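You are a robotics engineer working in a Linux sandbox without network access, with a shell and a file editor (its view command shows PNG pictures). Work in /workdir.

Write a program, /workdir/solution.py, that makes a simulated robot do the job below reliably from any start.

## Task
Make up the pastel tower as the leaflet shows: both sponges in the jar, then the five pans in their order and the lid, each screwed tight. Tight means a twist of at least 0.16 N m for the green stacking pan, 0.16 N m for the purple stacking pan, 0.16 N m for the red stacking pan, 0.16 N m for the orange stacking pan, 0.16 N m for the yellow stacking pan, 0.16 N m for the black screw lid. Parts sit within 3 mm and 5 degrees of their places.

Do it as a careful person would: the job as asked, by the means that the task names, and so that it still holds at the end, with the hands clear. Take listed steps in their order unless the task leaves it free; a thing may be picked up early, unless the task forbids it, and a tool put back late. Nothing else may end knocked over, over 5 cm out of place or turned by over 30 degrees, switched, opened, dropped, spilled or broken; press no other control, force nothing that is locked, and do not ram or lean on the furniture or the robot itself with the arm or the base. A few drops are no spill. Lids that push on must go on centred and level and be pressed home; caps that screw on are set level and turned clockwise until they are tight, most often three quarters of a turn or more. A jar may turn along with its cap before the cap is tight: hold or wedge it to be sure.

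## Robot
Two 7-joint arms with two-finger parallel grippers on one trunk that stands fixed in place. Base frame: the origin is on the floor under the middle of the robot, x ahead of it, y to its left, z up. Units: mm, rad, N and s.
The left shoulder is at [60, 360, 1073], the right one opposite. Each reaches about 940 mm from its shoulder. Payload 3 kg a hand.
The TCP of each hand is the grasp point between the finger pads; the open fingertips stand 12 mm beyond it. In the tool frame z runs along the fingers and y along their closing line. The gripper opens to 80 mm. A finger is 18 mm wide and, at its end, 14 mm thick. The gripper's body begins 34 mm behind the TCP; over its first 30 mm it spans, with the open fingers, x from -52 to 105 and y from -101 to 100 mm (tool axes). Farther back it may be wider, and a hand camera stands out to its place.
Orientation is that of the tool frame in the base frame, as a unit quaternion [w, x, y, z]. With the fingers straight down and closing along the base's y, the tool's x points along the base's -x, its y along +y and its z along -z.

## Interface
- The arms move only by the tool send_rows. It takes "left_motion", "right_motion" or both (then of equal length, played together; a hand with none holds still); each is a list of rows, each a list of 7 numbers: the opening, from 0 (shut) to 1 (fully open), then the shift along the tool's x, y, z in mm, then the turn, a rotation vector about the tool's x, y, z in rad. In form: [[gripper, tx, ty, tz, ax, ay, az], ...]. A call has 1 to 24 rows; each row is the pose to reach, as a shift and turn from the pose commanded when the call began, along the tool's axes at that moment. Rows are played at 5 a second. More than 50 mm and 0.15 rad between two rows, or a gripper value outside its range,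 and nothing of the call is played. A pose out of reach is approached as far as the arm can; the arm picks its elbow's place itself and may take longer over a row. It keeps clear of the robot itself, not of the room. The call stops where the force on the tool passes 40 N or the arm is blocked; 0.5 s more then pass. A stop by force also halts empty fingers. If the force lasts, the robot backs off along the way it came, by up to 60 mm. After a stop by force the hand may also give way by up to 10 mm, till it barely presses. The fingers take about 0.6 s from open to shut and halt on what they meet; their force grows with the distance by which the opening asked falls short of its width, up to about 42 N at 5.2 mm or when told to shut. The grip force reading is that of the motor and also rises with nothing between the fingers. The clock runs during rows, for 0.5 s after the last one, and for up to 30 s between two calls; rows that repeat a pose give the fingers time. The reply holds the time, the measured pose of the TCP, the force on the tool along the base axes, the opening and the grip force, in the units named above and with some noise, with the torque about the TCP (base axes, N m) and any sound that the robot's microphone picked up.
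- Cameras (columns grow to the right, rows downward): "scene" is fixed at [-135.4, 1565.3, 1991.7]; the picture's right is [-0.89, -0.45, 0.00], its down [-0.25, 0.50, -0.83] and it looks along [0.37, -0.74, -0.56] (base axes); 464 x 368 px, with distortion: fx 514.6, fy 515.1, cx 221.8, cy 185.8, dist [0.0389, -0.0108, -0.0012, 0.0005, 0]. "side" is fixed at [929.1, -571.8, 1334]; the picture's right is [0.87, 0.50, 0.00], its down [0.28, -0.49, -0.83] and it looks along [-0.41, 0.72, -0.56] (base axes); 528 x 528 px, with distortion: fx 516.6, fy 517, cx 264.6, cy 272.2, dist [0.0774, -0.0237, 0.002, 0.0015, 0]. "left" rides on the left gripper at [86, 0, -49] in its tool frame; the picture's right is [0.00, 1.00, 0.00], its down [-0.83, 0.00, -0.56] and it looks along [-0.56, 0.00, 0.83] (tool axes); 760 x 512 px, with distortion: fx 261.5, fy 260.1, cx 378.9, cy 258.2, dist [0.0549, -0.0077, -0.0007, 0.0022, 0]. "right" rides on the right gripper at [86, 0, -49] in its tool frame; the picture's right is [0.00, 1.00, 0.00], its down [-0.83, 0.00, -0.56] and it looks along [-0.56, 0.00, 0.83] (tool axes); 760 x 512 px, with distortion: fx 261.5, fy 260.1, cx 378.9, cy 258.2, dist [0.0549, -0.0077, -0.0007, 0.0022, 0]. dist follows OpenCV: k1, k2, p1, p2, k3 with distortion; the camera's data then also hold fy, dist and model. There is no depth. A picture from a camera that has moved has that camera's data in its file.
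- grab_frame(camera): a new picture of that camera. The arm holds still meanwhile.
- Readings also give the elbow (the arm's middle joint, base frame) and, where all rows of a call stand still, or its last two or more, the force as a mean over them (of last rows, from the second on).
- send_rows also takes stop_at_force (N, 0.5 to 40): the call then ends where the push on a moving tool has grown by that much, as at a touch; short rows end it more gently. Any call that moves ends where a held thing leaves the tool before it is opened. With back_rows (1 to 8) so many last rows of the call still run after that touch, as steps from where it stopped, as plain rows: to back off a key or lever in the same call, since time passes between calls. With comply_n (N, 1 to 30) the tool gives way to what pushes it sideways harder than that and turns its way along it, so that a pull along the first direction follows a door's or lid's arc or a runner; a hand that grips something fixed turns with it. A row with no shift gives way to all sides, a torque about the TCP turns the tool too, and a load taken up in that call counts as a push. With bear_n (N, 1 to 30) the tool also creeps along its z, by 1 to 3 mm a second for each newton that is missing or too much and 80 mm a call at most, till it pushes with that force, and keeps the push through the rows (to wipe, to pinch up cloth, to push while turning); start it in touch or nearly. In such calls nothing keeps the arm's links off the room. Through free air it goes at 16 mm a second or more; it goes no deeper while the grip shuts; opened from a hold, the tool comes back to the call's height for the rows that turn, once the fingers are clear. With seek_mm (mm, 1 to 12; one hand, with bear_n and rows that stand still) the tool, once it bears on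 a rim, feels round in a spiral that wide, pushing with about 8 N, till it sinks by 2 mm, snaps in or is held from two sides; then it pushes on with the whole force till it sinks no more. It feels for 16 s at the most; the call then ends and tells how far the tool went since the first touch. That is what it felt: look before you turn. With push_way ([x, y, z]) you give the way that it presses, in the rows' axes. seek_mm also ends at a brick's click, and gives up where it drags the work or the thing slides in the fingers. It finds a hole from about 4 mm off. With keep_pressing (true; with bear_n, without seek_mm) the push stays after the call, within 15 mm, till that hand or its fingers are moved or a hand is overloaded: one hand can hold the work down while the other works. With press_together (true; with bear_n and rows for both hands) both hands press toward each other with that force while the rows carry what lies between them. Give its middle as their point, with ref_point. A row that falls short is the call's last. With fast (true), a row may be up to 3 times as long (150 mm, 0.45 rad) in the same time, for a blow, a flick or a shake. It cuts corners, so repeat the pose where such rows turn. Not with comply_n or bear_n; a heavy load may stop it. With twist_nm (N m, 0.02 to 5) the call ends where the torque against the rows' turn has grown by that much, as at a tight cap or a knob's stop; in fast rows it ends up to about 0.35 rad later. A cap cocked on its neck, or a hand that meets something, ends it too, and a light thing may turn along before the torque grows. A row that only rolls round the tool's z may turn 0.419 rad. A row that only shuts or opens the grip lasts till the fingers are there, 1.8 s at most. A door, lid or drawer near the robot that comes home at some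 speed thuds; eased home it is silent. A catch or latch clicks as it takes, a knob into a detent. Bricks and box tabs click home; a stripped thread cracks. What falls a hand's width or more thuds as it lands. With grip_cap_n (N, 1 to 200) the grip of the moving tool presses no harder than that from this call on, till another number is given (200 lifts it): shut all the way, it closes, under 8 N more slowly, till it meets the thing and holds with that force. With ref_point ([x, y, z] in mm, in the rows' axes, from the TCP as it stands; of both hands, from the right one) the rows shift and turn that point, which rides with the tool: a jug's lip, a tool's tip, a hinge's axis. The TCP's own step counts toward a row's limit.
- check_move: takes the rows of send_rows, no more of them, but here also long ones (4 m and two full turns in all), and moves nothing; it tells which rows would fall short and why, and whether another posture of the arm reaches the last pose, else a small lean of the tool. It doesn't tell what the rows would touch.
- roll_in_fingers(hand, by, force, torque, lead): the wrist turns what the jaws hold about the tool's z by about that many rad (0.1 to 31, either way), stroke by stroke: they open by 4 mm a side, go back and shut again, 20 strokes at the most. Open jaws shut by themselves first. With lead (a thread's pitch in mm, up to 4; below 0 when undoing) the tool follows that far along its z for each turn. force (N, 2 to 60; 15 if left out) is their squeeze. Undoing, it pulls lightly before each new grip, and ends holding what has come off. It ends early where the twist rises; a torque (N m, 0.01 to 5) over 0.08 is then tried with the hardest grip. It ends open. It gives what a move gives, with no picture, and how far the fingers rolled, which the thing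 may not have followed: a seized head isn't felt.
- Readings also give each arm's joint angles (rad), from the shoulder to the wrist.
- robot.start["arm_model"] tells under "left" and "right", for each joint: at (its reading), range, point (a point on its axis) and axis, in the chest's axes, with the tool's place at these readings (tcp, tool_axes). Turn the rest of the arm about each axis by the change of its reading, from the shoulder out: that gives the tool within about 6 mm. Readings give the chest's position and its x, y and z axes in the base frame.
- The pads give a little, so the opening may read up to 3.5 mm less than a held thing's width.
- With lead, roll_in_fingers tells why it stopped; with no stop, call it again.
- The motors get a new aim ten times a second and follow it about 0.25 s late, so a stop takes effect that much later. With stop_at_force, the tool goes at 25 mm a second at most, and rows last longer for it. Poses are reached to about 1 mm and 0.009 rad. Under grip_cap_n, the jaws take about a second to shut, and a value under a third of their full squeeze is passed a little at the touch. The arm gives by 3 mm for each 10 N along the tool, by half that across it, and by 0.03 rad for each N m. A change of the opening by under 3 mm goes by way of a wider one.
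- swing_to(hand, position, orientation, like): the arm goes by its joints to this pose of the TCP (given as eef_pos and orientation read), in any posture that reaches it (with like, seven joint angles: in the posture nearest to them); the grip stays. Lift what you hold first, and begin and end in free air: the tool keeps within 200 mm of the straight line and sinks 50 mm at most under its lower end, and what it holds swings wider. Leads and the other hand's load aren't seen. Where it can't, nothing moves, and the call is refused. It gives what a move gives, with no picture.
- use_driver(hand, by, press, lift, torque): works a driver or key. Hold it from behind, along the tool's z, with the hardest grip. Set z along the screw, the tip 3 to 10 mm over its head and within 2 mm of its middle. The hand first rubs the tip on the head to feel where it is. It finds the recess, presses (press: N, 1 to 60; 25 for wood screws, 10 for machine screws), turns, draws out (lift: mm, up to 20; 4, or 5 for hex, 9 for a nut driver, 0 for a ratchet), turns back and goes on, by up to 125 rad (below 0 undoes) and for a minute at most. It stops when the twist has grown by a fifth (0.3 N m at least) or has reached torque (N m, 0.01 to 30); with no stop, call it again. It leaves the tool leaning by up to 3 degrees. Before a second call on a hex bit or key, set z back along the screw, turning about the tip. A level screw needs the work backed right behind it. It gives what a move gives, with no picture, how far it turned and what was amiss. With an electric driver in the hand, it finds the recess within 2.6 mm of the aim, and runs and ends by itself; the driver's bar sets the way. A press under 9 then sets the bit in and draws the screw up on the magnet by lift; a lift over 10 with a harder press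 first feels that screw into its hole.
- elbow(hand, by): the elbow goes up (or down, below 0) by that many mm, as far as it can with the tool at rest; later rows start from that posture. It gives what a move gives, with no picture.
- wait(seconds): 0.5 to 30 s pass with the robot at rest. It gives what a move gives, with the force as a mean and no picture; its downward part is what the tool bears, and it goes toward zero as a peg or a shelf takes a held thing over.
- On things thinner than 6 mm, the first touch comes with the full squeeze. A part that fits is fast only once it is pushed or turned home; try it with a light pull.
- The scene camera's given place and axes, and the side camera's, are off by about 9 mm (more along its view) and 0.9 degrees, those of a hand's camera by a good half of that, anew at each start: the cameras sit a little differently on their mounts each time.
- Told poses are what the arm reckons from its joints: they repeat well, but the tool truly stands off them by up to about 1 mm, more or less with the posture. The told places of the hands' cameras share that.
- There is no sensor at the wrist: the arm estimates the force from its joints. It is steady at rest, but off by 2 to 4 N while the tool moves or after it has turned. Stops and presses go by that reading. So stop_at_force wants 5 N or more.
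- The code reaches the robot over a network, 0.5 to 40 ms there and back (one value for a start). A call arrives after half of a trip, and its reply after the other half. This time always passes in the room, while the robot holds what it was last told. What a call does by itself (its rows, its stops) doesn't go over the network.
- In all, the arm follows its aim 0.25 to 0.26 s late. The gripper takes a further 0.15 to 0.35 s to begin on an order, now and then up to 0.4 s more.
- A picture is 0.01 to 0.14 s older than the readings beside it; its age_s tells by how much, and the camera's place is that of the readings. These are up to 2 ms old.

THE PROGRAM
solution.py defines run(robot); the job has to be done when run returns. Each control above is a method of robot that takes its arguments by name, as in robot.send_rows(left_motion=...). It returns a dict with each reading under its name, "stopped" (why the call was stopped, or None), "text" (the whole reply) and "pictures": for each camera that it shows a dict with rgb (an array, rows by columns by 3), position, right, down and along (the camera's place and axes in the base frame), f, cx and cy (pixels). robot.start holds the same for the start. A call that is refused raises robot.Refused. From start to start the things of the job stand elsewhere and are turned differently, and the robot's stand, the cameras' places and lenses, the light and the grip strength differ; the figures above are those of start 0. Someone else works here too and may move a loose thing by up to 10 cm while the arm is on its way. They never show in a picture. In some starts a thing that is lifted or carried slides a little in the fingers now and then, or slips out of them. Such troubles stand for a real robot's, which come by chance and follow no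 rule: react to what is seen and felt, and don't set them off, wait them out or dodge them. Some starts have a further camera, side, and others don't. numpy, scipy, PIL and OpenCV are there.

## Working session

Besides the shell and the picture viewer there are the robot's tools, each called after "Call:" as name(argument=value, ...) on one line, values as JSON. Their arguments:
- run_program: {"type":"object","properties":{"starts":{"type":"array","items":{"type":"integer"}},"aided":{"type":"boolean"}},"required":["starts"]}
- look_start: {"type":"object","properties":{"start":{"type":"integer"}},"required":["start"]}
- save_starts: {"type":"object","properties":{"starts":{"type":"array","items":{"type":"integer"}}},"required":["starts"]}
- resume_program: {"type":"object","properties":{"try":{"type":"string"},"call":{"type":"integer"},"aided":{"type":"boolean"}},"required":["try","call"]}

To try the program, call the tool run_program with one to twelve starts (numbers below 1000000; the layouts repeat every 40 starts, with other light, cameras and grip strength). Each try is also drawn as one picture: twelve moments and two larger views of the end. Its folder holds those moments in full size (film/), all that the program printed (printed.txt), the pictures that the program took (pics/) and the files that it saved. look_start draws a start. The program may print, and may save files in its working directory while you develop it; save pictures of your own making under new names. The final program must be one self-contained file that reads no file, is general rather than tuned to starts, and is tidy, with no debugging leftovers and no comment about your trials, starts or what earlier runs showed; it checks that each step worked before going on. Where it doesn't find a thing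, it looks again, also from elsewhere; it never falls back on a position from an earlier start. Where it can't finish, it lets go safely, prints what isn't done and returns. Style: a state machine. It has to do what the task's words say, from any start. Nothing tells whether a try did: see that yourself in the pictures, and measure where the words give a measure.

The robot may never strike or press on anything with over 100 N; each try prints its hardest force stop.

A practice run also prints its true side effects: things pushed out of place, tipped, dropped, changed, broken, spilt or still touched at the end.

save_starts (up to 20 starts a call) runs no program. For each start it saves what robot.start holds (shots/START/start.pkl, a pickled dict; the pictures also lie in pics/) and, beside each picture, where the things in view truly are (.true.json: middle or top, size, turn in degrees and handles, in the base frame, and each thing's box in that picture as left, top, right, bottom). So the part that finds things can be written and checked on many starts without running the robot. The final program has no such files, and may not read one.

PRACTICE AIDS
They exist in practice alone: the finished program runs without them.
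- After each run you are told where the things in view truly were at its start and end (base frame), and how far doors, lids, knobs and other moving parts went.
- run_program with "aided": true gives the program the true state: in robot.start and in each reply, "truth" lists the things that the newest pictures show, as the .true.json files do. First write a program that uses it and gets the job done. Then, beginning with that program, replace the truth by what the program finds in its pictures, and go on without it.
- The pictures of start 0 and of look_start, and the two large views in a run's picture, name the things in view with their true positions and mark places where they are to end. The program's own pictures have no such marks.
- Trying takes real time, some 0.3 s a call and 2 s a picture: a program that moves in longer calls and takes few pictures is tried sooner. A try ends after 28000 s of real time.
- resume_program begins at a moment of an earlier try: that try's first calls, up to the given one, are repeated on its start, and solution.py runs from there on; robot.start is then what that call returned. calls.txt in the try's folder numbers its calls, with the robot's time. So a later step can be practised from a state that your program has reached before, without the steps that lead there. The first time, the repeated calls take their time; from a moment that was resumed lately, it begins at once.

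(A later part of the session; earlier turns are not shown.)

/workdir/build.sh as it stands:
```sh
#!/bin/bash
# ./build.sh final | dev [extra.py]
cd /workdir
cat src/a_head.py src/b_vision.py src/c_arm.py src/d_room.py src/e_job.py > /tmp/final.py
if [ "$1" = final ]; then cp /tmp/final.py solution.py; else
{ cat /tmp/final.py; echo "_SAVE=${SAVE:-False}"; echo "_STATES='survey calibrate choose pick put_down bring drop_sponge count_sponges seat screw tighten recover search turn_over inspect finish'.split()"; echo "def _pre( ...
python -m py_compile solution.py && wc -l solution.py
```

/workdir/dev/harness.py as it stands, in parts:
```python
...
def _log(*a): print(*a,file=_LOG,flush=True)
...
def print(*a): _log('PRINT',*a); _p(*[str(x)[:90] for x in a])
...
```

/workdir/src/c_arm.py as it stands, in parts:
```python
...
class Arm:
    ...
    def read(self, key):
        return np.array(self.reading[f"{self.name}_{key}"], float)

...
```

```bash
cd /workdir && cat src/e_job.py
```

```text
# ---------------------------------------------------------------- the job

@dataclass
class Grasp:
    """A way to take a part, and the room that the arm has there."""
    arm: Arm
    part: Part
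    yaw: float
    tilt: float
    room: float = 0.0

    @property
    def opening(self):
        return 2 * self.part.kind.radius + 14

    @property
    def height(self):
        """Of the TCP over the part's foot; the lowest corner of the fingertips is a little above that."""
        spare = 3.0 if self.tilt else {SPONGE: 7.0, JAR: 10.0}.get(self.part.kind, 3.0)
        return spare + TIP * np.cos(self.tilt) + 9 * abs(np.sin(self.tilt))

    @property
    def position(self):
        return at(self.part.place, self.part.foot_z + self.height)


@dataclass
class Load:
    """A part in the hand: the TCP's height over its foot, and its top in the tool's axes."""
    part: Part
    height: float
    top: np.ndarray = None


class Job:
    """The state machine. Each state does one step, checks it and names the next state."""

    ORDER = (SPONGE, SPONGE, *PANS, LID)
    # Poses for looking over the table, for the left hand: x, y, z, yaw, tilt and opening.
    LOOKOUTS = ((520, 240, 1090, 0.0, 0.35, 0), (640, 200, 1090, 0.5, 0.5, 80),
                (540, 20, 1060, -0.5, 0.3, 80), (500, 330, 1040, -0.2, 0.25, 80))
    PARTS_AREA = (np.array([330.0, -520.0]), np.array([980.0, 520.0]))
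    SWING_Z = TABLE_Z + 190
    MAX_STATES = 260
    MAX_SETBACKS = 16

    def __init__(self, robot):
        self.arms = [Arm(robot, name) for name in ("left", "right")]
        self.arm = None         # the arm at work; the other one is parked
        self.table = None
        self.stack = []         # the jar and the parts on it
        self.loose = []
        self.done = 0           # how many parts of ORDER are in place, and tight if they screw on
        self.tower_sited = False
        self.grasp = None
        self.load = None
        self.setbacks = 0
        self.misses = 0         # failed tries to seat the part in the hand

    def run(self):
        state = self.survey
        for _ in range(self.MAX_STATES):
            try:
                state = state()
            except Setback as setback:
                print(f"Setback in {state.__name__}: {setback}")
                self.setbacks += 1
                state = self.recover if self.setbacks < self.MAX_SETBACKS else None
            if state is None:
                break
        self.finish()

    @property
    def tower(self):
        return self.stack[-1]

    @property
    def top_is_loose(self):
        return len(self.stack) > max(self.done - 1, 1)

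    @property
    def still_wanted(self):
        return self.ORDER[self.done + self.top_is_loose:]

    # -------- planning

    def room_at(self, points, but=(), berth=0.0):
        """The least distance of each set of points from the things on the table."""
        distance = self.table.distance(points)
        for part in (part for part in [self.tower, *self.loose] if part not in but):
            distance = np.minimum(distance, part.distance(points, berth * (part is self.tower)))
        return distance.min(-1)

    def hand_room(self, positions, yaw, tilt, opening, but=(), berth=0.0, load=None):
        """The room round the hand, and round what it carries, at each of some positions."""
        fingers, body = (points @ attitude(yaw, tilt).T for points in hand_points(opening))
        points = np.concatenate([fingers, body] if load is None else [fingers, body, load])
        positions = np.asarray(positions)
        return np.minimum(self.room_at(positions[..., None, :] + points, but, berth),
                          positions[..., 2] + body[:, 2].min() - TABLE_Z)

    def grasp_room(self, grasp, but=()):
        pose, but = (grasp.position, grasp.yaw, grasp.tilt), (grasp.part, *but)
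        return min(self.hand_room(*pose, grasp.opening, but), self.room_at(grasp.arm.forearm(*pose), but) - 65)

    def plan_grasp(self, part, but=()):
        """The grasp with room enough that is the most upright and the handiest for screwing."""
        ranked = []
        for arm in (arm for arm in self.arms if arm.side * part.place[1] > -220):
            handy = max(self.seat_yaws(arm)[0], 0.0) if part.kind in (*PANS, LID) else 0.0
            for yaw in np.arange(*arm.yaw_range(part.place), 0.15):
                for tilt in (0.0, -0.2, 0.2, 0.4, 0.52, 0.62):
                    grasp = Grasp(arm, part, yaw, tilt)
                    spare = arm.spare_reach(grasp.position, yaw, tilt)
                    if spare > 5:
                        grasp.room = self.grasp_room(grasp, but)
                        ranked.append((min(grasp.room, 14) + 0.1 * min(spare, 30) - 0.6 * abs(yaw - handy)
                                       - (13 + 10 * abs(tilt) if tilt else 0)
                                       + 0.01 * min(arm.side * part.place[1], 0), grasp))
        if not ranked:
            raise Setback(f"the {part.kind.name} is out of reach")
        return max(ranked, key=lambda pair: pair[0])[1]

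    def seat_yaws(self, arm):
        """The yaws over the tower from which the wrist can screw on by half a turn."""
        least, most = arm.yaw_range(self.tower.place)
        return least + 3.2, most

    def site_fitness(self, places):
        """By how much each place is fit for the tower: both hands can turn freely over it."""
        foot = lifted(places, TABLE_Z)[..., None, :]
        return np.min([self.table.distance(foot + lifted(115 * ring(16), 78)).min(-1),
                       self.table.bare_around(places) - 50,
                       *[arm.spare_reach(lifted(places, TABLE_Z + 45)) - 15 for arm in self.arms],
                       *[0.3 * (gap(places, arm.shoulder) - 500) for arm in self.arms],
                       190 - np.abs(places[..., 1]),
                       *[gap(places, part.place) - part.kind.radius - 40 for part in self.loose]], 0)

    def plan_site(self):
        """The fit place that is farthest from the parts that are taken once the tower is tall."""
        places = np.vstack([self.tower.place, grid(*AREA, 10.0).reshape(-1, 2)])
        late = [gap(places, part.place) for part in self.loose if part.kind is not SPONGE]
        apart = np.min([np.full(len(places), 150.0), *late], 0)
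        fitness = self.site_fitness(places)
        merit = apart + 5 * np.minimum(fitness - 8, 0) + np.minimum(fitness, 25)
        merit += 0.1 * np.minimum(self.table.bare_around(places), 130) - 0.03 * gap(places, places[0])
        merit[0] += 12
        return places[np.argmax(merit)]

    def plan_spot(self):
        """Where to put the held part down so that it can be taken with an upright hand."""
        arm, part = self.arm, self.load.part
        places = grid(*AREA, 15.0).reshape(-1, 2)
        places = places[(self.table.bare_around(places) > 50) & (arm.side * places[:, 1] > -120)
                        & (arm.spare_reach(lifted(places, TABLE_Z + 15)) > 25)]
        positions = lifted(places, TABLE_Z + self.load.height)
        room = self.hand_room(positions, arm.yaw, arm.tilt, arm.width + 14, (part,))
        apart = np.min([gap(places, other.place) - (60 if other is self.tower else 0)
                        for other in [self.tower, *self.loose] if other is not part], 0)
        merit = 3 * np.minimum(room, 12) + np.minimum(apart, 95) - 0.05 * gap(places, arm.position)
        merit += 0.5 * np.minimum(self.table.bare_around(places), 90)
        merit -= 100 * (arm.spare_reach(positions, arm.yaw, arm.tilt) < 10)
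        return places[np.argmax(merit)]

    # -------- moving about

    def use(self, arm):
        """Parks the other arm, if it is out, and takes this one."""
        if self.arm not in (None, arm):
            self.park(self.arm)
        self.arm = arm

    def swing(self, arm, position, yaw=0.0, tilt=0.0):
        """Rises to where a swing is clear of all that stands on the table, and swings."""
        if arm.position[2] < self.SWING_Z - 3:
            arm.move(at(arm.position, self.SWING_Z))
        arm.swing(at(position, max(position[2], self.SWING_Z)), yaw, tilt)

    def park(self, arm):
        self.swing(arm, np.array([400.0, 450.0 * arm.side, 1030.0]))

    def go_over(self, position, yaw, tilt=0.0, opening=FULL_OPENING):
        """Takes the empty hand to a pose, over all that stands on the table."""
        arm, way = self.arm, []
        if abs(yaw - arm.yaw) > 1.7 or arm.position[2] > self.SWING_Z + 50:
            self.swing(arm, position, yaw, tilt)
        elif gap(arm.position, position) > 12 or abs(yaw - arm.yaw) + abs(tilt - arm.tilt) > 0.2:
            high = max(self.tower.top[2] + 32, TABLE_Z + 95) + 25 * max(abs(tilt), abs(arm.tilt))
            if arm.position[2] < high - 3:
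                arm.move(at(arm.position, high))
            way = [(at(position, high), yaw, tilt)] * 2 if position[2] < high else []
        arm.opening = opening
        arm.follow([*way, (position, yaw, tilt)], hold=2)

    def carry(self, position, yaw):
        """Carries the held part to a position, no higher than the things on the way call for."""
        arm, load = self.arm, self.load
        start, start_yaw = arm.position, arm.yaw
        underside = lifted(load.part.kind.radius * ring(12), -load.height)
        heights = np.arange(max(start[2], TABLE_Z + load.height + 25), TABLE_Z + 260, 6.0)
        shares = np.linspace(0, 1, 2 + int(max(gap(start, position) / 20, abs(yaw - start_yaw) / 0.2)))
        way = [(start + share * (position - start), start_yaw + share * (yaw - start_yaw))
               for share in shares]
        needed = []
        for place, turned in way:
            room = self.hand_room([at(place, z) for z in heights], turned, arm.tilt, arm.width,
                                  (load.part,), 15.0, underside)
            needed.append(heights[np.argmax(room >= min(9.0, room.max() - 1))])
        cruise = np.maximum.accumulate(np.append(needed[1:], needed[-1]).clip(needed[0]))
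        poses = [(at(place, z), turned, arm.tilt) for (place, turned), z in zip(way, cruise)]
        last = poses[-1:] * int(position[2] < cruise[-1]) + [(position, yaw, arm.tilt)]
        arm.follow(poses[:1] * 2 + poses[1:] + last, step=30.0, hold=2)
        self.check_hold()

    def check_hold(self):
        kind = self.load.part.kind
        if abs(self.arm.width - 2 * kind.radius + 1) > 5:
            raise Setback(f"the {kind.name} is not in the hand")

    def let_go(self):
        self.load = None
        self.arm.grip(min(self.arm.width + 12, FULL_OPENING))
        self.arm.rise(45)

    # -------- looking about

    def lookouts(self, arm):
        """Pictures of the table from above."""
        self.use(arm)
        views = []
        for x, y, z, yaw, tilt, opening in self.LOOKOUTS:
            pose = np.array([x, arm.side * y, z], float), arm.side * yaw, tilt
            if not views:
                self.swing(arm, *pose)
            arm.opening = opening
            arm.move(*pose, hold=3)
            views.append(arm.look())
        return views

    def groups_of(self, views, kind, spread=22.0):
        """The sightings of each part of a kind that stands on the table."""
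        count = 1 if kind is JAR else self.still_wanted.count(kind)
        groups = gather(views, kind, TABLE_Z + kind.height, *self.PARTS_AREA, spread) if count else []
        if self.table:
            groups = [group for group in groups if self.table.bare_around(middle_of(group)[None])[0] > 4
                      and gap(middle_of(group), self.tower.place) > 35]
        return groups[:count]

    def locate(self, view, part):
        """Corrects a part's place from a near view, also if it has been moved. Tells if it was seen."""
        sighting = view.measure(part.kind, part.top, 7.0)
        if sighting.support < (0.4 if part.kind is LID else 0.65):
            others = [other for other in [self.tower, *self.loose] if other is not part]
            found = view.search(part.kind, part.place - 125, part.place + 125, part.top[2])
            sighting = next((s for s in found if all(gap(s.top, other.place) > 25 for other in others)), None)
        if sighting:
            part.place = sighting.top[:2]
        return sighting is not None

    def locate_neighbours(self, view, but):
        for part in self.loose:
            if part is not but and gap(part.place, self.arm.position) < 200:
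                self.locate(view, part)

    def held_top(self, view, expected):
        """Where the held part's top seems to be in the tool's axes; None if it is not seen there."""
        arm = self.arm
        sighting = view.measure(self.load.part.kind, arm.position + arm.axes @ expected, 4.0)
        return arm.axes.T @ (sighting.top - arm.position) if sighting.support > 0.35 else None

    def centre_on_tower(self, yaw, opening):
        """Finds the tower's top exactly from above it, with the empty hand."""
        for _ in range(3):
            before = self.tower.place
            self.go_over(self.tower.top + [0, 0, 56], yaw, opening=opening)
            if not self.locate(self.arm.look(), self.tower):
                break
            if gap(self.tower.place, before) < 12:
                return
        raise Setback("the tower is not where it was")

    # -------- states

    def survey(self):
        """Finds the parts, the table and the rough mounts of the cameras."""
        self.park(self.arms[1])
        self.arm, views = None, []
        for arm in self.arms:
            own = self.lookouts(arm)
            samples = [view.sample(view.rgb, lifted(grid([560, -220], [800, 220], 8.0), TABLE_Z))
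                       for view in own]
            arm.camera.table_colour = np.median(np.vstack([rgb[seen] for rgb, seen in samples]), 0)
            arm.camera.calibrate([group for kind in KINDS for group in self.groups_of(own, kind, 40.0)])
            views += own
        parts = [Part(kind, middle_of(group)) for kind in KINDS for group in self.groups_of(views, kind)]
        if not parts or parts[0].kind is not JAR:
            raise Setback("the jar is not to be seen")
        self.stack, self.loose, self.table = parts[:1], parts[1:], Table(views, parts)
        return self.calibrate

    def calibrate(self):
        """Looks at a pan from close by and from three sides, to learn each camera's mount exactly."""
        for arm in (arm for arm in self.arms[::-1] if not arm.camera.exact):
            self.use(arm)
            target = max([part for part in self.loose if part.kind in PANS] or [self.tower],
                         key=lambda part: min(self.table.bare_around(part.place[None])[0], 130)
                         + 2 * min(arm.spare_reach(part.top) - 30, 0)
                         + min(arm.side * part.place[1] + 60, 0))
            beyond_reach = max(15 - arm.spare_reach(target.top), 0)
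            place = target.place + np.sign(arm.shoulder[:2] - target.place) * beyond_reach
            views = []
            for swing, height in ((-1.5, 62), (0.0, 100), (1.5, 62)):
                self.go_over(at(place, target.top[2] + height), arm.bearing(place) + swing)
                views.append(arm.look())
            groups = []
            for part in [self.tower, *self.loose]:
                near = [view for view in views if np.linalg.norm(part.top - view.eye) < 330]
                found = gather(near, part.kind, part.top[2], part.place - 110, part.place + 110, 15.0)
                groups += [[s for s in group if s.support > 0.85] for group in found[:1]]
            if not any(len(group) == 3 for group in groups) and self.setbacks < 3:
                raise Setback("no part was seen from all three sides")
            arm.camera.calibrate(groups)
            arm.camera.exact = True
            for group in (group for group in groups if group and group[0].kind is target.kind):
                self.locate(group[-1].view, target)
        return self.choose

    def choose(self):
        """Decides what is to be taken next, and how."""
        if self.top_is_loose:
            return self.tighten
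        if not self.still_wanted:
            return None
        wanted = self.still_wanted[0]
        perched = [part for part in self.loose if part.foot_z > TABLE_Z]
        far = [part for part in self.loose if not self.done
               and max(arm.spare_reach(at(part.place, TABLE_Z + 15)) for arm in self.arms) < 5]
        if perched or far:
            self.grasp = self.plan_grasp((perched + far)[0])
            return self.pick
        if not self.tower_sited or self.site_fitness(self.tower.place[None])[0] < -12:
            self.tower_sited = gap(self.plan_site(), self.tower.place) < 1
            if not self.tower_sited:
                self.grasp = self.plan_grasp(self.tower)
                return self.pick
        grasps = [self.plan_grasp(part) for part in self.loose if part.kind is wanted]
        if not grasps and wanted is SPONGE:
            return self.count_sponges
        if not grasps:
            raise Setback(f"the {wanted.name} is not to be seen")
        self.grasp = max(grasps, key=lambda grasp: grasp.room - 10 * abs(grasp.tilt))
        hemmed_in = self.grasp.room < min(4, self.plan_grasp(self.grasp.part, (self.tower,)).room - 1)
        if hemmed_in and gap(self.plan_site(), self.tower.place) > 1:
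            self.grasp = self.plan_grasp(self.tower)
        return self.pick

    def pick(self):
        """Looks at the part from just above, takes it and notes how it sits in the fingers."""
        grasp, part = self.grasp, self.grasp.part
        self.use(grasp.arm)
        arm, planned_place = self.arm, part.place
        self.go_over(grasp.position + [0, 0, 48], grasp.yaw, grasp.tilt)
        view = arm.look()
        if not self.locate(view, part):
            raise Setback(f"the {part.kind.name} is not where it was")
        self.locate_neighbours(view, part)
        if gap(part.place, planned_place) > 7 or self.grasp_room(grasp) < min(grasp.room - 4, 4):
            return self.choose
        arm.opening = grasp.opening
        arm.settle(at(part.place, part.top[2] + TIP + 8), grasp.yaw)
        if arm.feel_down(grasp.position[2], force=10.0, step=4.0, hold=2):
            raise Setback(f"the fingers met something beside the {part.kind.name}")
        self.load = Load(part, arm.position[2] - (TABLE_Z if part is self.tower else part.foot_z))
        self.misses = 0
        arm.grip(0.0, 10.0 if part.kind is SPONGE else 200.0)
        self.check_hold()
        if part is self.tower or grasp.tilt or part.foot_z > TABLE_Z:
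            return self.put_down
        self.load.top = self.held_top(arm.look(), arm.axes.T @ (part.top - arm.position) * [1, 0, 1])
        return self.put_down if self.load.top is None else self.bring

    def put_down(self):
        """Sets the held part, or the tower, on a free place of the table."""
        arm, part = self.arm, self.load.part
        z = TABLE_Z + self.load.height
        for _ in range(3):
            place = self.plan_site() if part is self.tower else self.plan_spot()
            self.carry(at(place, z + 25), np.clip(arm.yaw, *arm.yaw_range(place)))
            room = self.hand_room(at(place, z), arm.yaw, arm.tilt, arm.width + 12, (part,))
            self.locate_neighbours(arm.look(), part)
            if self.hand_room(at(place, z), arm.yaw, arm.tilt, arm.width + 12, (part,)) > min(room - 4, 3):
                break
        arm.feel_down(z - 3)
        part.place = arm.position[:2]
        if part is self.tower:
            self.tower_sited = True
        else:
            part.foot_z = TABLE_Z
        self.let_go()
        return self.choose

    def bring(self):
        """Carries the part over the tower and lines it up with the tower's top."""
        arm, tower, load = self.arm, self.tower, self.load
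        kind, before = load.part.kind, tower.place
        yaw = np.clip(arm.yaw, *(arm.yaw_range(tower.place) if kind is SPONGE else self.seat_yaws(arm)))
        self.carry(at(tower.place, tower.top[2] + load.height + 52), yaw)
        view = arm.look()
        if not self.locate(view, tower):
            raise Setback("the tower is not where it was")
        top = self.held_top(view, load.top)
        if top is None or gap(top, load.top) > (2.2 if kind is SPONGE else 1.6):
            print(f"The {kind.name} has slid in the fingers; it is taken afresh.")
            return self.put_down
        if gap(tower.place, before) > 8:
            return self.bring if self.site_fitness(tower.place[None])[0] >= -12 else self.put_down
        aside = 1.5 * ring(3)[self.misses % 3] * (self.misses > 1)
        arm.settle(at(tower.place + aside, tower.top[2] + load.height + 4) - load.top[0] * arm.axes[:, 0], yaw)
        return self.drop_sponge if kind is SPONGE else self.seat

    def drop_sponge(self):
        """Lowers the sponge into the jar's mouth and lets it go there."""
        if self.arm.feel_down(self.tower.top[2] + TIP + 2, force=7.0, hold=1):
            return self.try_again()
        self.loose.remove(self.load.part)
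        self.let_go()
        return self.count_sponges

    def try_again(self):
        self.misses += 1
        self.arm.rise(15)
        return self.bring if self.misses < 5 else self.put_down

    def count_sponges(self):
        """Feels with shut fingers how high the jar is filled, and pats a sponge down that lies askew."""
        arm = self.arm
        self.centre_on_tower(np.clip(arm.yaw, *arm.yaw_range(self.tower.place)), 0.0)
        for aside, force in [((0, 0), 6.0), *((3.5 * way, 14.0) for way in ring(4))]:
            arm.settle(self.tower.top + at(aside, TIP + 10))
            touched = arm.feel_down(TABLE_Z + JAR_FLOOR + SPONGE.height + TIP - 5, force)
            fill = touched * (arm.position[2] - TIP - TABLE_Z - JAR_FLOOR) / SPONGE.height
            flat = abs(fill - round(fill)) < 0.22 and fill < 2.5
            arm.move(at(arm.position, self.tower.top[2] + TIP + 10), step=20.0)
            if flat:
                break
        arm.rise(30)
        if not flat or round(fill) <= self.done:
            raise Setback("the sponge does not lie flat in the jar")
        self.done = round(fill)
        return self.choose

    def seat(self):
        """Sets the part on the neck, checks by its height that it does not ride on the rim,
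        and runs it down its thread as far as the wrist turns."""
        arm, part = self.arm, self.load.part
        expected = self.tower.top[2] - NECK + THREAD_PITCH + self.load.height
        unloaded = arm.push
        if not arm.feel_down(expected - 4) or abs(arm.position[2] - expected) > 2.0:
            return self.try_again()
        self.loose.remove(part)
        self.stack.append(Part(part.kind, self.tower.place, self.tower.top[2] - NECK))
        self.load = None
        arm.press(SEAT_PRESS, unloaded)
        arm.twist(arm.yaw - arm.yaw_range(self.tower.place)[0], THREAD_PITCH)
        arm.sink(-0.3 * SEAT_PRESS, (0.5, 1))
        self.let_go()
        return self.tighten

    def drive(self):
        """Presses on the tower's top with the fingertips and turns it by a full stroke of the wrist.

        Gives the top's heights on the way, over the height that it has when all is screwed home.
        """
        arm, tower = self.arm, self.tower
        least, most = arm.yaw_range(tower.place)
        self.centre_on_tower(most - 0.05, 40.0)
        arm.settle(tower.top + [0, 0, TIP + 9])
        unloaded = arm.push
        if not arm.feel_down(tower.top[2] + TIP - 5):
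            raise Setback("the fingertips did not meet the tower")
        heights = []
        for _ in range(4):
            arm.press(DRIVE_PRESS, unloaded)
            heights.append(arm.position[2])
            arm.twist((most - least - 0.1) / 4)
        heights.append(arm.position[2])
        arm.sink(-0.5 * DRIVE_PRESS, (0.3, 0.6, 0.9, 1, 1))
        arm.rise(25)
        return np.array(heights) - TIP - tower.top[2]

    def tighten(self):
        """Turns the top on until it sinks no more and the whole tower turns along.

        The press makes the table hold the jar, so the twist that then passes through each joint
        is the table's holding torque. A loose joint anywhere shows as sinking; under the lid the
        tower has to stand a whole stroke without any.
        """
        for _ in range(4):
            heights = self.drive()
            still = heights[2] - heights[4] < 0.5 and (self.tower.kind is not LID or np.ptp(heights) < 0.9)
            if still:
                break
        if heights[4] > 2.0:
            part = self.stack.pop()
            self.tower.place, part.foot_z = part.place, part.foot_z + heights[4]
            self.loose.append(part)
            raise Setback(f"the {part.kind.name} has not caught its thread")
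        if not still:
            raise Setback(f"the {self.tower.kind.name} is not tight yet")
        self.centre_on_tower(self.arm.yaw, 40.0)
        self.done += 1
        return self.choose

    def recover(self):
        """Frees the hand, and then looks for everything again."""
        arm = self.arm
        if self.table is None:
            return self.survey
        if arm.opening == 0 and arm.width > 25 and not self.load:
            self.let_go()
        arm.rise(10)
        if self.load and arm.width > 25:
            self.put_down()
        self.load = None
        return self.search

    def search(self):
        """Looks over the table, with one hand and if need be with the other, for all that is left."""
        views = []
        for arm in sorted(self.arms, key=lambda arm: arm is not self.arm):
            views += self.lookouts(arm)
            towers = gather(views, self.tower.kind, self.tower.top[2], *self.PARTS_AREA)
            if towers:
                self.tower.place = middle_of(towers[0])
            perched = self.perched_part(views)
            self.loose = perched + [Part(kind, middle_of(group)) for kind in KINDS[1:]
                                    if kind not in [part.kind for part in perched]
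                                    for group in self.groups_of(views, kind)]
            if (towers or perched) and len(self.loose) == len(self.still_wanted):
                break
        return self.calibrate

    def perched_part(self, views):
        """The next pan or the lid, in a list, if it has fallen on the tower."""
        kind, tower = (*self.still_wanted, None)[0], self.tower
        if kind in (None, SPONGE):
            return []
        foot_z = tower.top[2] - 1
        groups = gather(views, kind, foot_z + kind.height, tower.place - 28, tower.place + 28, 10.0)
        return [Part(kind, middle_of(group), foot_z) for group in groups[:1] if len(group) > 1]

    def finish(self):
        """Leaves the hands empty and clear, and says what is left undone."""
        for step in (self.recover, lambda: self.park(self.arm)) if self.arm else ():
            try:
                step()
            except Setback as setback:
                print(f"The hand could not be withdrawn: {setback}")
        left = [kind.name for kind in self.ORDER[self.done:]]
        print(f"Not done: {', '.join(left)}." if left else "The tower is made up.")


def run(robot):
    Job(robot).run()
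```

```bash
cd /workdir && cat dev/harness.py && SAVE=True ./build.sh dev
```

```text
# ======== development harness (never part of the final file)
import time as _time, pickle as _pickle, functools as _ft
np.set_printoptions(precision=1, suppress=True, linewidth=220)
_T0=_time.time(); _N=[0]; _LAST={}; _JOB=[None]; _STATE=['']; _TRUTH={}
_KN={'sponge jar':'jar','round tinting sponge':'sponge','black screw lid':'lid',**{k.name.split()[0]+' stacking pan':k.name for k in PANS}}
_LOG=open('log.txt','w')
def _log(*a): print(*a,file=_LOG,flush=True)
class _Budget(BaseException): pass
class _Proxy:
    def __init__(s,r): s._r=r; s.start=r.start; s.Refused=r.Refused
    def __getattr__(s,n):
        f=getattr(s._r,n)
        def g(**k):
            _N[0]+=1
            if _N[0]>1300 or _time.time()-_T0>2700: raise _Budget()
            rep=f(**k); _LAST.update(rep)
            h='left' if 'left_motion' in k or k.get('hand')=='left' else 'right'
            if n=='grab_frame':
                T=[(_KN[t['name']],t) for t in rep.get('truth') or [] if t['name'] in _KN]
                _TRUTH['now']=T
                if _SAVE: _pickle.dump(dict(pic=rep['pictures'][k['camera']],truth=rep.get('truth'),read={a:b for a,b in _LAST.items() if a not in('pictures','truth','text')},mount={a.name:a.camera.mount for a in _JOB[0].arms},colour={a.name:a.camera.table_colour for a in _JOB[0].arms}),open(f'{_N[0]:04d}_{_STATE[0]}.pkl','wb'))
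                p=np.array(_LAST[k['camera']+'_eef_pos'])
                _log(f'  {_N[0]} look',' | '.join(f"{a[:3]} {t['centre']} y{t['yaw']:.0f} t{t['tilt']}" for a,t in T if gap(t['centre'],p)<40))
            elif h+'_eef_pos' in rep:
                R=Rotation.from_quat(np.roll(rep[h+'_orientation'],-1)).as_matrix()
                x=[l for l in rep['text'].split('\n') if not l.startswith(('left_','right_','chest','time_s','right joints','left joints','stopped in','stops so far','hardest press'))]
                _log(f"  {_N[0]} {h[0]} t{rep['time_s']:.1f} n{len(k.get(h+'_motion',[]))} {np.array(rep[h+'_eef_pos'])} y{np.degrees(np.arctan2(-R[0,1],R[1,1])):.0f} F{np.array(rep.get(h+'_mean force',rep[h+'_ft_force']))} Tz{rep[h+'_ft_torque'][2]} w{rep[h+'_gripper_width']} g{rep[h+'_grasp_force']} q{np.array(rep[h+'_joint angles'])[[0,1,2,6]]}",(rep['stopped'] or '').replace('the force on the tool changed by as much as was asked','touch').split(';')[0][:130],str(x)[:200] if x else '')
            return rep
        return g
def _wrap(name):
    f=getattr(Job,name)
    @_ft.wraps(f)
    def g(self,*a,**k):
        _STATE[0]=name; gr=self.grasp
        _log(f'== {name} done={self.done} rt={_time.time()-_T0:.0f}', f'{gr.arm.name} {gr.part.kind.name} {gr.part.place} yaw{np.degrees(gr.yaw):.0f} tilt{gr.tilt} room{gr.room:.1f}' if gr and name=='pick' else '')
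        try: return f(self,*a,**k)
        except Setback as e: _log('!! SETBACK',e); raise
    setattr(Job,name,g)
for _n in _STATES:
    if hasattr(Job,_n): _wrap(_n)
_d=Job.drive
def _drive(self):
    h=_d(self); _log('     heights',np.round(h,2).tolist()); return h
Job.drive=_drive
_p=print
def print(*a): _log('PRINT',*a); _p(*[str(x)[:90] for x in a])
_m=View.measure
def _measure(self,kind,guess,leeway=5.0):
    s=_m(self,kind,guess,leeway)
    if leeway!=6.0 and _JOB[0].arm and gap(guess,_JOB[0].arm.position)<30: _log(f'     fit {kind.name} {s.top[0]:.2f} {s.top[1]:.2f} {s.top[2]:.1f} swell {s.swell:.2f} sup {s.support:.2f}')
    return s
View.measure=_measure
def run(robot):
    job=Job(_Proxy(robot)); _JOB[0]=job
    _pre(job)
    try: job.run()
    except _Budget: print('BUDGET')
    print('calls',_N[0],'real',round(_time.time()-_T0))
1204 solution.py
```

Call:
run_program(starts=[11,0,27,7,9,5], aided=true)

```text
start 11: the program crashed; ended at 0 s after 0 calls; force stops 0; side effects: none; picture: runs/018_start11/film.png
truly, at the start (base frame, mm): sponge jar middle [563.0, 152.0, 757.0], turned 99.0 degrees; round tinting sponge middle [698.0, -153.0, 747.0], turned 23.0 degrees; round tinting sponge middle [625.0, 45.0, 747.0], turned -44.0 degrees; green stacking pan middle [722.0, -62.0, 750.0], turned 89.0 degrees; purple stacking pan middle [667.0, 139.0, 750.0], turned 6.0 degrees; red stacking pan middle [618.0, -215.0, 750.0], turned 64.0 degrees; orange stacking pan middle [724.0, 294.0, 750.0], turned 15.0 degrees; yellow stacking pan middle [615.0, -46.0, 750.0], turned -172.0 degrees; black screw lid middle [805.0, -90.0, 746.0], turned -172.0 degrees; small petal middle [592.0, 400.0, 772.0], turned 0.0 degrees; small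 petal middle [592.0, 450.0, 772.0], turned 0.0 degrees; small petal middle [592.0, 500.0, 772.0], turned 0.0 degrees; crepe leaf middle [714.0, 415.0, 770.0], turned 0.0 degrees; petal drying bar middle [578.0, 500.0, 750.0], turned -90.0 degrees; crepe leaf middle [714.0, 485.0, 770.0], turned 0.0 degrees; small petal middle [592.0, 550.0, 772.0], turned 0.0 degrees
truly, at the end (base frame, mm): sponge jar middle [563.0, 152.0, 757.0], turned 99.0 degrees; round tinting sponge middle [698.0, -153.0, 747.0], turned 23.0 degrees; round tinting sponge middle [625.0, 45.0, 747.0], turned -44.0 degrees; green stacking pan middle [722.0, -62.0, 750.0], turned 89.0 degrees; purple stacking pan middle [667.0, 139.0, 750.0], turned 6.0 degrees; red stacking pan middle [618.0, -215.0, 750.0], turned 64.0 degrees; orange stacking pan middle [724.0, 294.0, 750.0], turned 15.0 degrees; yellow stacking pan middle [615.0, -46.0, 750.0], turned -172.0 degrees; black screw lid middle [805.0, -90.0, 746.0], turned -172.0 degrees; small petal middle [592.0, 400.0, 772.0], turned 0.0 degrees; small petal middle [592.0, 450.0, 772.0], turned 0.0 degrees; small petal middle [592.0, 500.0, 772.0], turned 0.0 degrees; crepe leaf middle [714.0, 415.0, 770.0], turned 0.0 degrees; petal drying bar middle [578.0, 500.0, 750.0], turned -90.0 degrees; crepe leaf middle [714.0, 485.0, 770.0], turned 0.0 degrees; small petal middle [592.0, 550.0, 772.0], turned 0.0 degrees
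Traceback (most recent call last):
  File "solution.py", line 1202, in run
    try: job.run()
         ~~~~~~~^^
  File "solution.py", line 641, in run
    state = state()
  File "solution.py", line 1181, in g
    _log(f'== {name} done={self.done} rt={_time.time()-_T0:.0f}', f'{gr.arm.name} {gr.part.kind.name} {gr.part.place} yaw{np.degrees(gr.yaw):.0f} tilt{gr.tilt} room{gr.room:.1f}' if gr and name=='pick' else '')
    ~~~~^^^^^^^^^^^^^^^^^^^^^^^^^^^^^^^^^^^^^^^^^^^^^^^^^^^^^^^^^^^^^^^^^^^^^^^^^^^^^^^^^^^^^^^^^^^^^^^^^^^^^^^^^^^^^^^^^^^^^^^^^^^^^^^^^^^^^^^^^^^^^^^^^^^^^^^^^^^^^^^^^^^^^^^^^^^^^^^^^^^^^^^^^^^^^^^^^^^^^^^^^^
  File "solution.py", line 1153, in _log
    def _log(*a): print(*a,file=_LOG,flush=True)
                  ~~~~~^^^^^^^^^^^^^^^^^^^^^^^^^
TypeError: print() got an unexpected keyword argument 'file'

start 0: the program crashed; ended at 0 s after 0 calls; force stops 0; side effects: none; picture: runs/018_start0/film.png
truly, at the start (base frame, mm): sponge jar middle [683.0, -200.0, 757.0], turned -109.0 degrees; round tinting sponge middle [517.0, 8.0, 747.0], turned 89.0 degrees; round tinting sponge middle [772.0, 138.0, 747.0], turned 65.0 degrees; green stacking pan middle [797.0, -71.0, 750.0], turned -74.0 degrees; purple stacking pan middle [647.0, 72.0, 750.0], turned -175.0 degrees; red stacking pan middle [580.0, -143.0, 750.0], turned -175.0 degrees; orange stacking pan middle [668.0, 272.0, 750.0], turned 48.0 degrees; yellow stacking pan middle [571.0, 201.0, 750.0], turned 46.0 degrees; black screw lid middle [709.0, -69.0, 746.0], turned 31.0 degrees; small petal middle [542.0, 450.0, 772.0], turned 0.0 degrees; crepe leaf middle [664.0, 465.0, 770.0], turned 0.0 degrees; small petal middle [542.0, 500.0, 772.0], turned 0.0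 degrees; crepe leaf middle [664.0, 535.0, 770.0], turned 0.0 degrees; petal drying bar middle [638.0, 500.0, 750.0], turned -90.0 degrees; small petal middle [542.0, 550.0, 772.0], turned 0.0 degrees; petal drying bar middle [528.0, 550.0, 750.0], turned -90.0 degrees
truly, at the end (base frame, mm): sponge jar middle [683.0, -200.0, 757.0], turned -109.0 degrees; round tinting sponge middle [517.0, 8.0, 747.0], turned 89.0 degrees; round tinting sponge middle [772.0, 138.0, 747.0], turned 65.0 degrees; green stacking pan middle [797.0, -71.0, 750.0], turned -74.0 degrees; purple stacking pan middle [647.0, 72.0, 750.0], turned -175.0 degrees; red stacking pan middle [580.0, -143.0, 750.0], turned -175.0 degrees; orange stacking pan middle [668.0, 272.0, 750.0], turned 48.0 degrees; yellow stacking pan middle [571.0, 201.0, 750.0], turned 46.0 degrees; black screw lid middle [709.0, -69.0, 746.0], turned 31.0 degrees; small petal middle [542.0, 450.0, 772.0], turned 0.0 degrees; crepe leaf middle [664.0, 465.0, 770.0], turned 0.0 degrees; small petal middle [542.0, 500.0, 772.0], turned 0.0 degrees; crepe leaf middle [664.0, 535.0, 770.0], turned 0.0 degrees; petal drying bar middle [638.0, 500.0, 750.0], turned -90.0 degrees; small petal middle [542.0, 550.0, 772.0], turned 0.0 degrees; petal drying bar middle [528.0, 550.0, 750.0], turned -90.0 degrees
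Traceback (most recent call last):
  File "solution.py", line 1202, in run
    try: job.run()
         ~~~~~~~^^
  File "solution.py", line 641, in run
    state = state()
  File "solution.py", line 1181, in g
    _log(f'== {name} done={self.done} rt={_time.time()-_T0:.0f}', f'{gr.arm.name} {gr.part.kind.name} {gr.part.place} yaw{np.degrees(gr.yaw):.0f} tilt{gr.tilt} room{gr.room:.1f}' if gr and name=='pick' else '')
    ~~~~^^^^^^^^^^^^^^^^^^^^^^^^^^^^^^^^^^^^^^^^^^^^^^^^^^^^^^^^^^^^^^^^^^^^^^^^^^^^^^^^^^^^^^^^^^^^^^^^^^^^^^^^^^^^^^^^^^^^^^^^^^^^^^^^^^^^^^^^^^^^^^^^^^^^^^^^^^^^^^^^^^^^^^^^^^^^^^^^^^^^^^^^^^^^^^^^^^^^^^^^^^
  File "solution.py", line 1153, in _log
    def _log(*a): print(*a,file=_LOG,flush=True)
                  ~~~~~^^^^^^^^^^^^^^^^^^^^^^^^^
TypeError: print() got an unexpected keyword argument 'file'

start 27: the program crashed; ended at 0 s after 0 calls; force stops 0; side effects: none; picture: runs/018_start27/film.png
truly, at the start (base frame, mm): sponge jar middle [740.0, 105.0, 757.0], turned 32.0 degrees; round tinting sponge middle [619.0, 23.0, 747.0], turned -68.0 degrees; round tinting sponge middle [732.0, -62.0, 747.0], turned 178.0 degrees; green stacking pan middle [707.0, -220.0, 750.0], turned -79.0 degrees; purple stacking pan middle [643.0, -51.0, 750.0], turned -104.0 degrees; red stacking pan middle [612.0, -209.0, 750.0], turned 106.0 degrees; orange stacking pan middle [797.0, 276.0, 750.0], turned 52.0 degrees; yellow stacking pan middle [860.0, 10.0, 750.0], turned 161.0 degrees; black screw lid middle [817.0, -80.0, 746.0], turned -52.0 degrees; small petal middle [642.0, 400.0, 772.0], turned 0.0 degrees; small petal middle [642.0, 450.0, 772.0], turned 0.0 degrees; small petal middle [642.0, 500.0, 772.0], turned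 0.0 degrees; crepe leaf middle [764.0, 415.0, 770.0], turned 0.0 degrees; petal drying bar middle [628.0, 500.0, 750.0], turned -90.0 degrees; crepe leaf middle [764.0, 485.0, 770.0], turned 0.0 degrees; small petal middle [642.0, 550.0, 772.0], turned 0.0 degrees
truly, at the end (base frame, mm): sponge jar middle [740.0, 105.0, 757.0], turned 32.0 degrees; round tinting sponge middle [619.0, 23.0, 747.0], turned -68.0 degrees; round tinting sponge middle [732.0, -62.0, 747.0], turned 178.0 degrees; green stacking pan middle [707.0, -220.0, 750.0], turned -79.0 degrees; purple stacking pan middle [643.0, -51.0, 750.0], turned -104.0 degrees; red stacking pan middle [612.0, -209.0, 750.0], turned 106.0 degrees; orange stacking pan middle [797.0, 276.0, 750.0], turned 52.0 degrees; yellow stacking pan middle [860.0, 10.0, 750.0], turned 161.0 degrees; black screw lid middle [817.0, -80.0, 746.0], turned -52.0 degrees; small petal middle [642.0, 400.0, 772.0], turned 0.0 degrees; small petal middle [642.0, 450.0, 772.0], turned 0.0 degrees; small petal middle [642.0, 500.0, 772.0], turned 0.0 degrees; crepe leaf middle [764.0, 415.0, 770.0], turned 0.0 degrees; petal drying bar middle [628.0, 500.0, 750.0], turned -90.0 degrees; crepe leaf middle [764.0, 485.0, 770.0], turned 0.0 degrees; small petal middle [642.0, 550.0, 772.0], turned 0.0 degrees
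Traceback (most recent call last):
  File "solution.py", line 1202, in run
    try: job.run()
         ~~~~~~~^^
  File "solution.py", line 641, in run
    state = state()
  File "solution.py", line 1181, in g
    _log(f'== {name} done={self.done} rt={_time.time()-_T0:.0f}', f'{gr.arm.name} {gr.part.kind.name} {gr.part.place} yaw{np.degrees(gr.yaw):.0f} tilt{gr.tilt} room{gr.room:.1f}' if gr and name=='pick' else '')
    ~~~~^^^^^^^^^^^^^^^^^^^^^^^^^^^^^^^^^^^^^^^^^^^^^^^^^^^^^^^^^^^^^^^^^^^^^^^^^^^^^^^^^^^^^^^^^^^^^^^^^^^^^^^^^^^^^^^^^^^^^^^^^^^^^^^^^^^^^^^^^^^^^^^^^^^^^^^^^^^^^^^^^^^^^^^^^^^^^^^^^^^^^^^^^^^^^^^^^^^^^^^^^^
  File "solution.py", line 1153, in _log
    def _log(*a): print(*a,file=_LOG,flush=True)
                  ~~~~~^^^^^^^^^^^^^^^^^^^^^^^^^
TypeError: print() got an unexpected keyword argument 'file'

start 7: the program crashed; ended at 0 s after 0 calls; force stops 0; side effects: none; picture: runs/018_start7/film.png
truly, at the start (base frame, mm): sponge jar middle [652.0, -29.0, 757.0], turned -151.0 degrees; round tinting sponge middle [550.0, -52.0, 747.0], turned -62.0 degrees; round tinting sponge middle [410.0, -121.0, 747.0], turned -51.0 degrees; green stacking pan middle [557.0, -165.0, 750.0], turned -52.0 degrees; purple stacking pan middle [520.0, 249.0, 750.0], turned -140.0 degrees; red stacking pan middle [401.0, -16.0, 750.0], turned -112.0 degrees; orange stacking pan middle [518.0, 50.0, 750.0], turned 31.0 degrees; yellow stacking pan middle [669.0, 101.0, 750.0], turned 174.0 degrees; black screw lid middle [652.0, -177.0, 746.0], turned -76.0 degrees; crepe leaf middle [564.0, 415.0, 770.0], turned 0.0 degrees; leaflet middle [860.0, 92.0, 873.0], turned -102.0 degrees; small petal middle [442.0, 400.0, 772.0], turned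 0.0 degrees; petal drying bar middle [538.0, 450.0, 750.0], turned -90.0 degrees; crepe leaf middle [564.0, 485.0, 770.0], turned 0.0 degrees; small petal middle [442.0, 450.0, 772.0], turned 0.0 degrees; small petal middle [442.0, 500.0, 772.0], turned 0.0 degrees
truly, at the end (base frame, mm): sponge jar middle [652.0, -29.0, 757.0], turned -151.0 degrees; round tinting sponge middle [550.0, -52.0, 747.0], turned -62.0 degrees; round tinting sponge middle [410.0, -121.0, 747.0], turned -51.0 degrees; green stacking pan middle [557.0, -165.0, 750.0], turned -52.0 degrees; purple stacking pan middle [520.0, 249.0, 750.0], turned -140.0 degrees; red stacking pan middle [401.0, -16.0, 750.0], turned -112.0 degrees; orange stacking pan middle [518.0, 50.0, 750.0], turned 31.0 degrees; yellow stacking pan middle [669.0, 101.0, 750.0], turned 174.0 degrees; black screw lid middle [652.0, -177.0, 746.0], turned -76.0 degrees; crepe leaf middle [564.0, 415.0, 770.0], turned 0.0 degrees; leaflet middle [860.0, 92.0, 873.0], turned -102.0 degrees; small petal middle [442.0, 400.0, 772.0], turned 0.0 degrees; petal drying bar middle [538.0, 450.0, 750.0], turned -90.0 degrees; crepe leaf middle [564.0, 485.0, 770.0], turned 0.0 degrees; small petal middle [442.0, 450.0, 772.0], turned 0.0 degrees; small petal middle [442.0, 500.0, 772.0], turned 0.0 degrees
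Traceback (most recent call last):
  File "solution.py", line 1202, in run
    try: job.run()
         ~~~~~~~^^
  File "solution.py", line 641, in run
    state = state()
  File "solution.py", line 1181, in g
    _log(f'== {name} done={self.done} rt={_time.time()-_T0:.0f}', f'{gr.arm.name} {gr.part.kind.name} {gr.part.place} yaw{np.degrees(gr.yaw):.0f} tilt{gr.tilt} room{gr.room:.1f}' if gr and name=='pick' else '')
    ~~~~^^^^^^^^^^^^^^^^^^^^^^^^^^^^^^^^^^^^^^^^^^^^^^^^^^^^^^^^^^^^^^^^^^^^^^^^^^^^^^^^^^^^^^^^^^^^^^^^^^^^^^^^^^^^^^^^^^^^^^^^^^^^^^^^^^^^^^^^^^^^^^^^^^^^^^^^^^^^^^^^^^^^^^^^^^^^^^^^^^^^^^^^^^^^^^^^^^^^^^^^^^
  File "solution.py", line 1153, in _log
    def _log(*a): print(*a,file=_LOG,flush=True)
                  ~~~~~^^^^^^^^^^^^^^^^^^^^^^^^^
TypeError: print() got an unexpected keyword argument 'file'

start 9: the program crashed; ended at 0 s after 0 calls; force stops 0; side effects: none; picture: runs/018_start9/film.png
truly, at the start (base frame, mm): sponge jar middle [654.0, -158.0, 757.0], turned 31.0 degrees; round tinting sponge middle [693.0, -66.0, 747.0], turned 135.0 degrees; round tinting sponge middle [753.0, -185.0, 747.0], turned 6.0 degrees; green stacking pan middle [842.0, -338.0, 750.0], turned 160.0 degrees; purple stacking pan middle [593.0, -368.0, 750.0], turned -116.0 degrees; red stacking pan middle [586.0, -253.0, 750.0], turned 27.0 degrees; orange stacking pan middle [528.0, 42.0, 750.0], turned 2.0 degrees; yellow stacking pan middle [723.0, 183.0, 750.0], turned -1.0 degrees; black screw lid middle [549.0, -55.0, 746.0], turned 26.0 degrees; small petal middle [542.0, 250.0, 772.0], turned 0.0 degrees; small petal middle [542.0, 300.0, 772.0], turned 0.0 degrees; crepe leaf middle [664.0, 265.0, 770.0], turned 0.0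 degrees; small petal middle [542.0, 350.0, 772.0], turned 0.0 degrees; petal drying bar middle [638.0, 300.0, 750.0], turned -90.0 degrees; petal drying bar middle [528.0, 350.0, 750.0], turned -90.0 degrees; crepe leaf middle [664.0, 335.0, 770.0], turned 0.0 degrees
truly, at the end (base frame, mm): sponge jar middle [654.0, -158.0, 757.0], turned 31.0 degrees; round tinting sponge middle [693.0, -66.0, 747.0], turned 135.0 degrees; round tinting sponge middle [753.0, -185.0, 747.0], turned 6.0 degrees; green stacking pan middle [842.0, -338.0, 750.0], turned 160.0 degrees; purple stacking pan middle [593.0, -368.0, 750.0], turned -116.0 degrees; red stacking pan middle [586.0, -253.0, 750.0], turned 27.0 degrees; orange stacking pan middle [528.0, 42.0, 750.0], turned 2.0 degrees; yellow stacking pan middle [723.0, 183.0, 750.0], turned -1.0 degrees; black screw lid middle [549.0, -55.0, 746.0], turned 26.0 degrees; small petal middle [542.0, 250.0, 772.0], turned 0.0 degrees; small petal middle [542.0, 300.0, 772.0], turned 0.0 degrees; crepe leaf middle [664.0, 265.0, 770.0], turned 0.0 degrees; small petal middle [542.0, 350.0, 772.0], turned 0.0 degrees; petal drying bar middle [638.0, 300.0, 750.0], turned -90.0 degrees; petal drying bar middle [528.0, 350.0, 750.0], turned -90.0 degrees; crepe leaf middle [664.0, 335.0, 770.0], turned 0.0 degrees
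Traceback (most recent call last):
  File "solution.py", line 1202, in run
    try: job.run()
         ~~~~~~~^^
  File "solution.py", line 641, in run
    state = state()
  File "solution.py", line 1181, in g
    _log(f'== {name} done={self.done} rt={_time.time()-_T0:.0f}', f'{gr.arm.name} {gr.part.kind.name} {gr.part.place} yaw{np.degrees(gr.yaw):.0f} tilt{gr.tilt} room{gr.room:.1f}' if gr and name=='pick' else '')
    ~~~~^^^^^^^^^^^^^^^^^^^^^^^^^^^^^^^^^^^^^^^^^^^^^^^^^^^^^^^^^^^^^^^^^^^^^^^^^^^^^^^^^^^^^^^^^^^^^^^^^^^^^^^^^^^^^^^^^^^^^^^^^^^^^^^^^^^^^^^^^^^^^^^^^^^^^^^^^^^^^^^^^^^^^^^^^^^^^^^^^^^^^^^^^^^^^^^^^^^^^^^^^^
  File "solution.py", line 1153, in _log
    def _log(*a): print(*a,file=_LOG,flush=True)
                  ~~~~~^^^^^^^^^^^^^^^^^^^^^^^^^
TypeError: print() got an unexpected keyword argument 'file'

start 5: the program crashed; ended at 0 s after 0 calls; force stops 0; side effects: none; picture: runs/018_start5/film.png
truly, at the start (base frame, mm): sponge jar middle [484.0, 68.0, 757.0], turned -99.0 degrees; round tinting sponge middle [499.0, -44.0, 747.0], turned -116.0 degrees; round tinting sponge middle [736.0, -102.0, 747.0], turned -100.0 degrees; green stacking pan middle [647.0, -172.0, 750.0], turned 61.0 degrees; purple stacking pan middle [635.0, 123.0, 750.0], turned 36.0 degrees; red stacking pan middle [503.0, -270.0, 750.0], turned -160.0 degrees; orange stacking pan middle [574.0, 228.0, 750.0], turned 76.0 degrees; yellow stacking pan middle [708.0, 2.0, 750.0], turned -178.0 degrees; black screw lid middle [611.0, -48.0, 746.0], turned 59.0 degrees; crepe leaf middle [614.0, 365.0, 770.0], turned 0.0 degrees; small petal middle [492.0, 350.0, 772.0], turned 0.0 degrees; small petal middle [492.0, 400.0, 772.0], turned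 0.0 degrees; crepe leaf middle [614.0, 435.0, 770.0], turned 0.0 degrees; petal drying bar middle [588.0, 400.0, 750.0], turned -90.0 degrees; leaflet middle [909.0, -56.0, 873.0], turned -81.0 degrees; small petal middle [492.0, 450.0, 772.0], turned 0.0 degrees
truly, at the end (base frame, mm): sponge jar middle [484.0, 68.0, 757.0], turned -99.0 degrees; round tinting sponge middle [499.0, -44.0, 747.0], turned -116.0 degrees; round tinting sponge middle [736.0, -102.0, 747.0], turned -100.0 degrees; green stacking pan middle [647.0, -172.0, 750.0], turned 61.0 degrees; purple stacking pan middle [635.0, 123.0, 750.0], turned 36.0 degrees; red stacking pan middle [503.0, -270.0, 750.0], turned -160.0 degrees; orange stacking pan middle [574.0, 228.0, 750.0], turned 76.0 degrees; yellow stacking pan middle [708.0, 2.0, 750.0], turned -178.0 degrees; black screw lid middle [611.0, -48.0, 746.0], turned 59.0 degrees; crepe leaf middle [614.0, 365.0, 770.0], turned 0.0 degrees; small petal middle [492.0, 350.0, 772.0], turned 0.0 degrees; small petal middle [492.0, 400.0, 772.0], turned 0.0 degrees; crepe leaf middle [614.0, 435.0, 770.0], turned 0.0 degrees; petal drying bar middle [588.0, 400.0, 750.0], turned -90.0 degrees; leaflet middle [909.0, -56.0, 873.0], turned -81.0 degrees; small petal middle [492.0, 450.0, 772.0], turned 0.0 degrees
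Traceback (most recent call last):
  File "solution.py", line 1202, in run
    try: job.run()
         ~~~~~~~^^
  File "solution.py", line 641, in run
    state = state()
  File "solution.py", line 1181, in g
    _log(f'== {name} done={self.done} rt={_time.time()-_T0:.0f}', f'{gr.arm.name} {gr.part.kind.name} {gr.part.place} yaw{np.degrees(gr.yaw):.0f} tilt{gr.tilt} room{gr.room:.1f}' if gr and name=='pick' else '')
    ~~~~^^^^^^^^^^^^^^^^^^^^^^^^^^^^^^^^^^^^^^^^^^^^^^^^^^^^^^^^^^^^^^^^^^^^^^^^^^^^^^^^^^^^^^^^^^^^^^^^^^^^^^^^^^^^^^^^^^^^^^^^^^^^^^^^^^^^^^^^^^^^^^^^^^^^^^^^^^^^^^^^^^^^^^^^^^^^^^^^^^^^^^^^^^^^^^^^^^^^^^^^^^
  File "solution.py", line 1153, in _log
    def _log(*a): print(*a,file=_LOG,flush=True)
                  ~~~~~^^^^^^^^^^^^^^^^^^^^^^^^^
TypeError: print() got an unexpected keyword argument 'file'
```

```bash
cd /workdir && python - <<'E'
s=open('dev/harness.py').read()
s=s.replace("def _log(*a): print(*a,file=_LOG,flush=True)","import builtins as _b\ndef _log(*a): _b.print(*a,file=_LOG,flush=True)")
s=s.replace("""    except _Budget: print('BUDGET')
""","""    except _Budget: print('BUDGET')
    except Exception:
        import traceback; _log(traceback.format_exc()); print('CRASH see log')
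""")
open('dev/harness.py','w').write(s)
E
SAVE=True ./build.sh dev
```

```text
1207 solution.py
```

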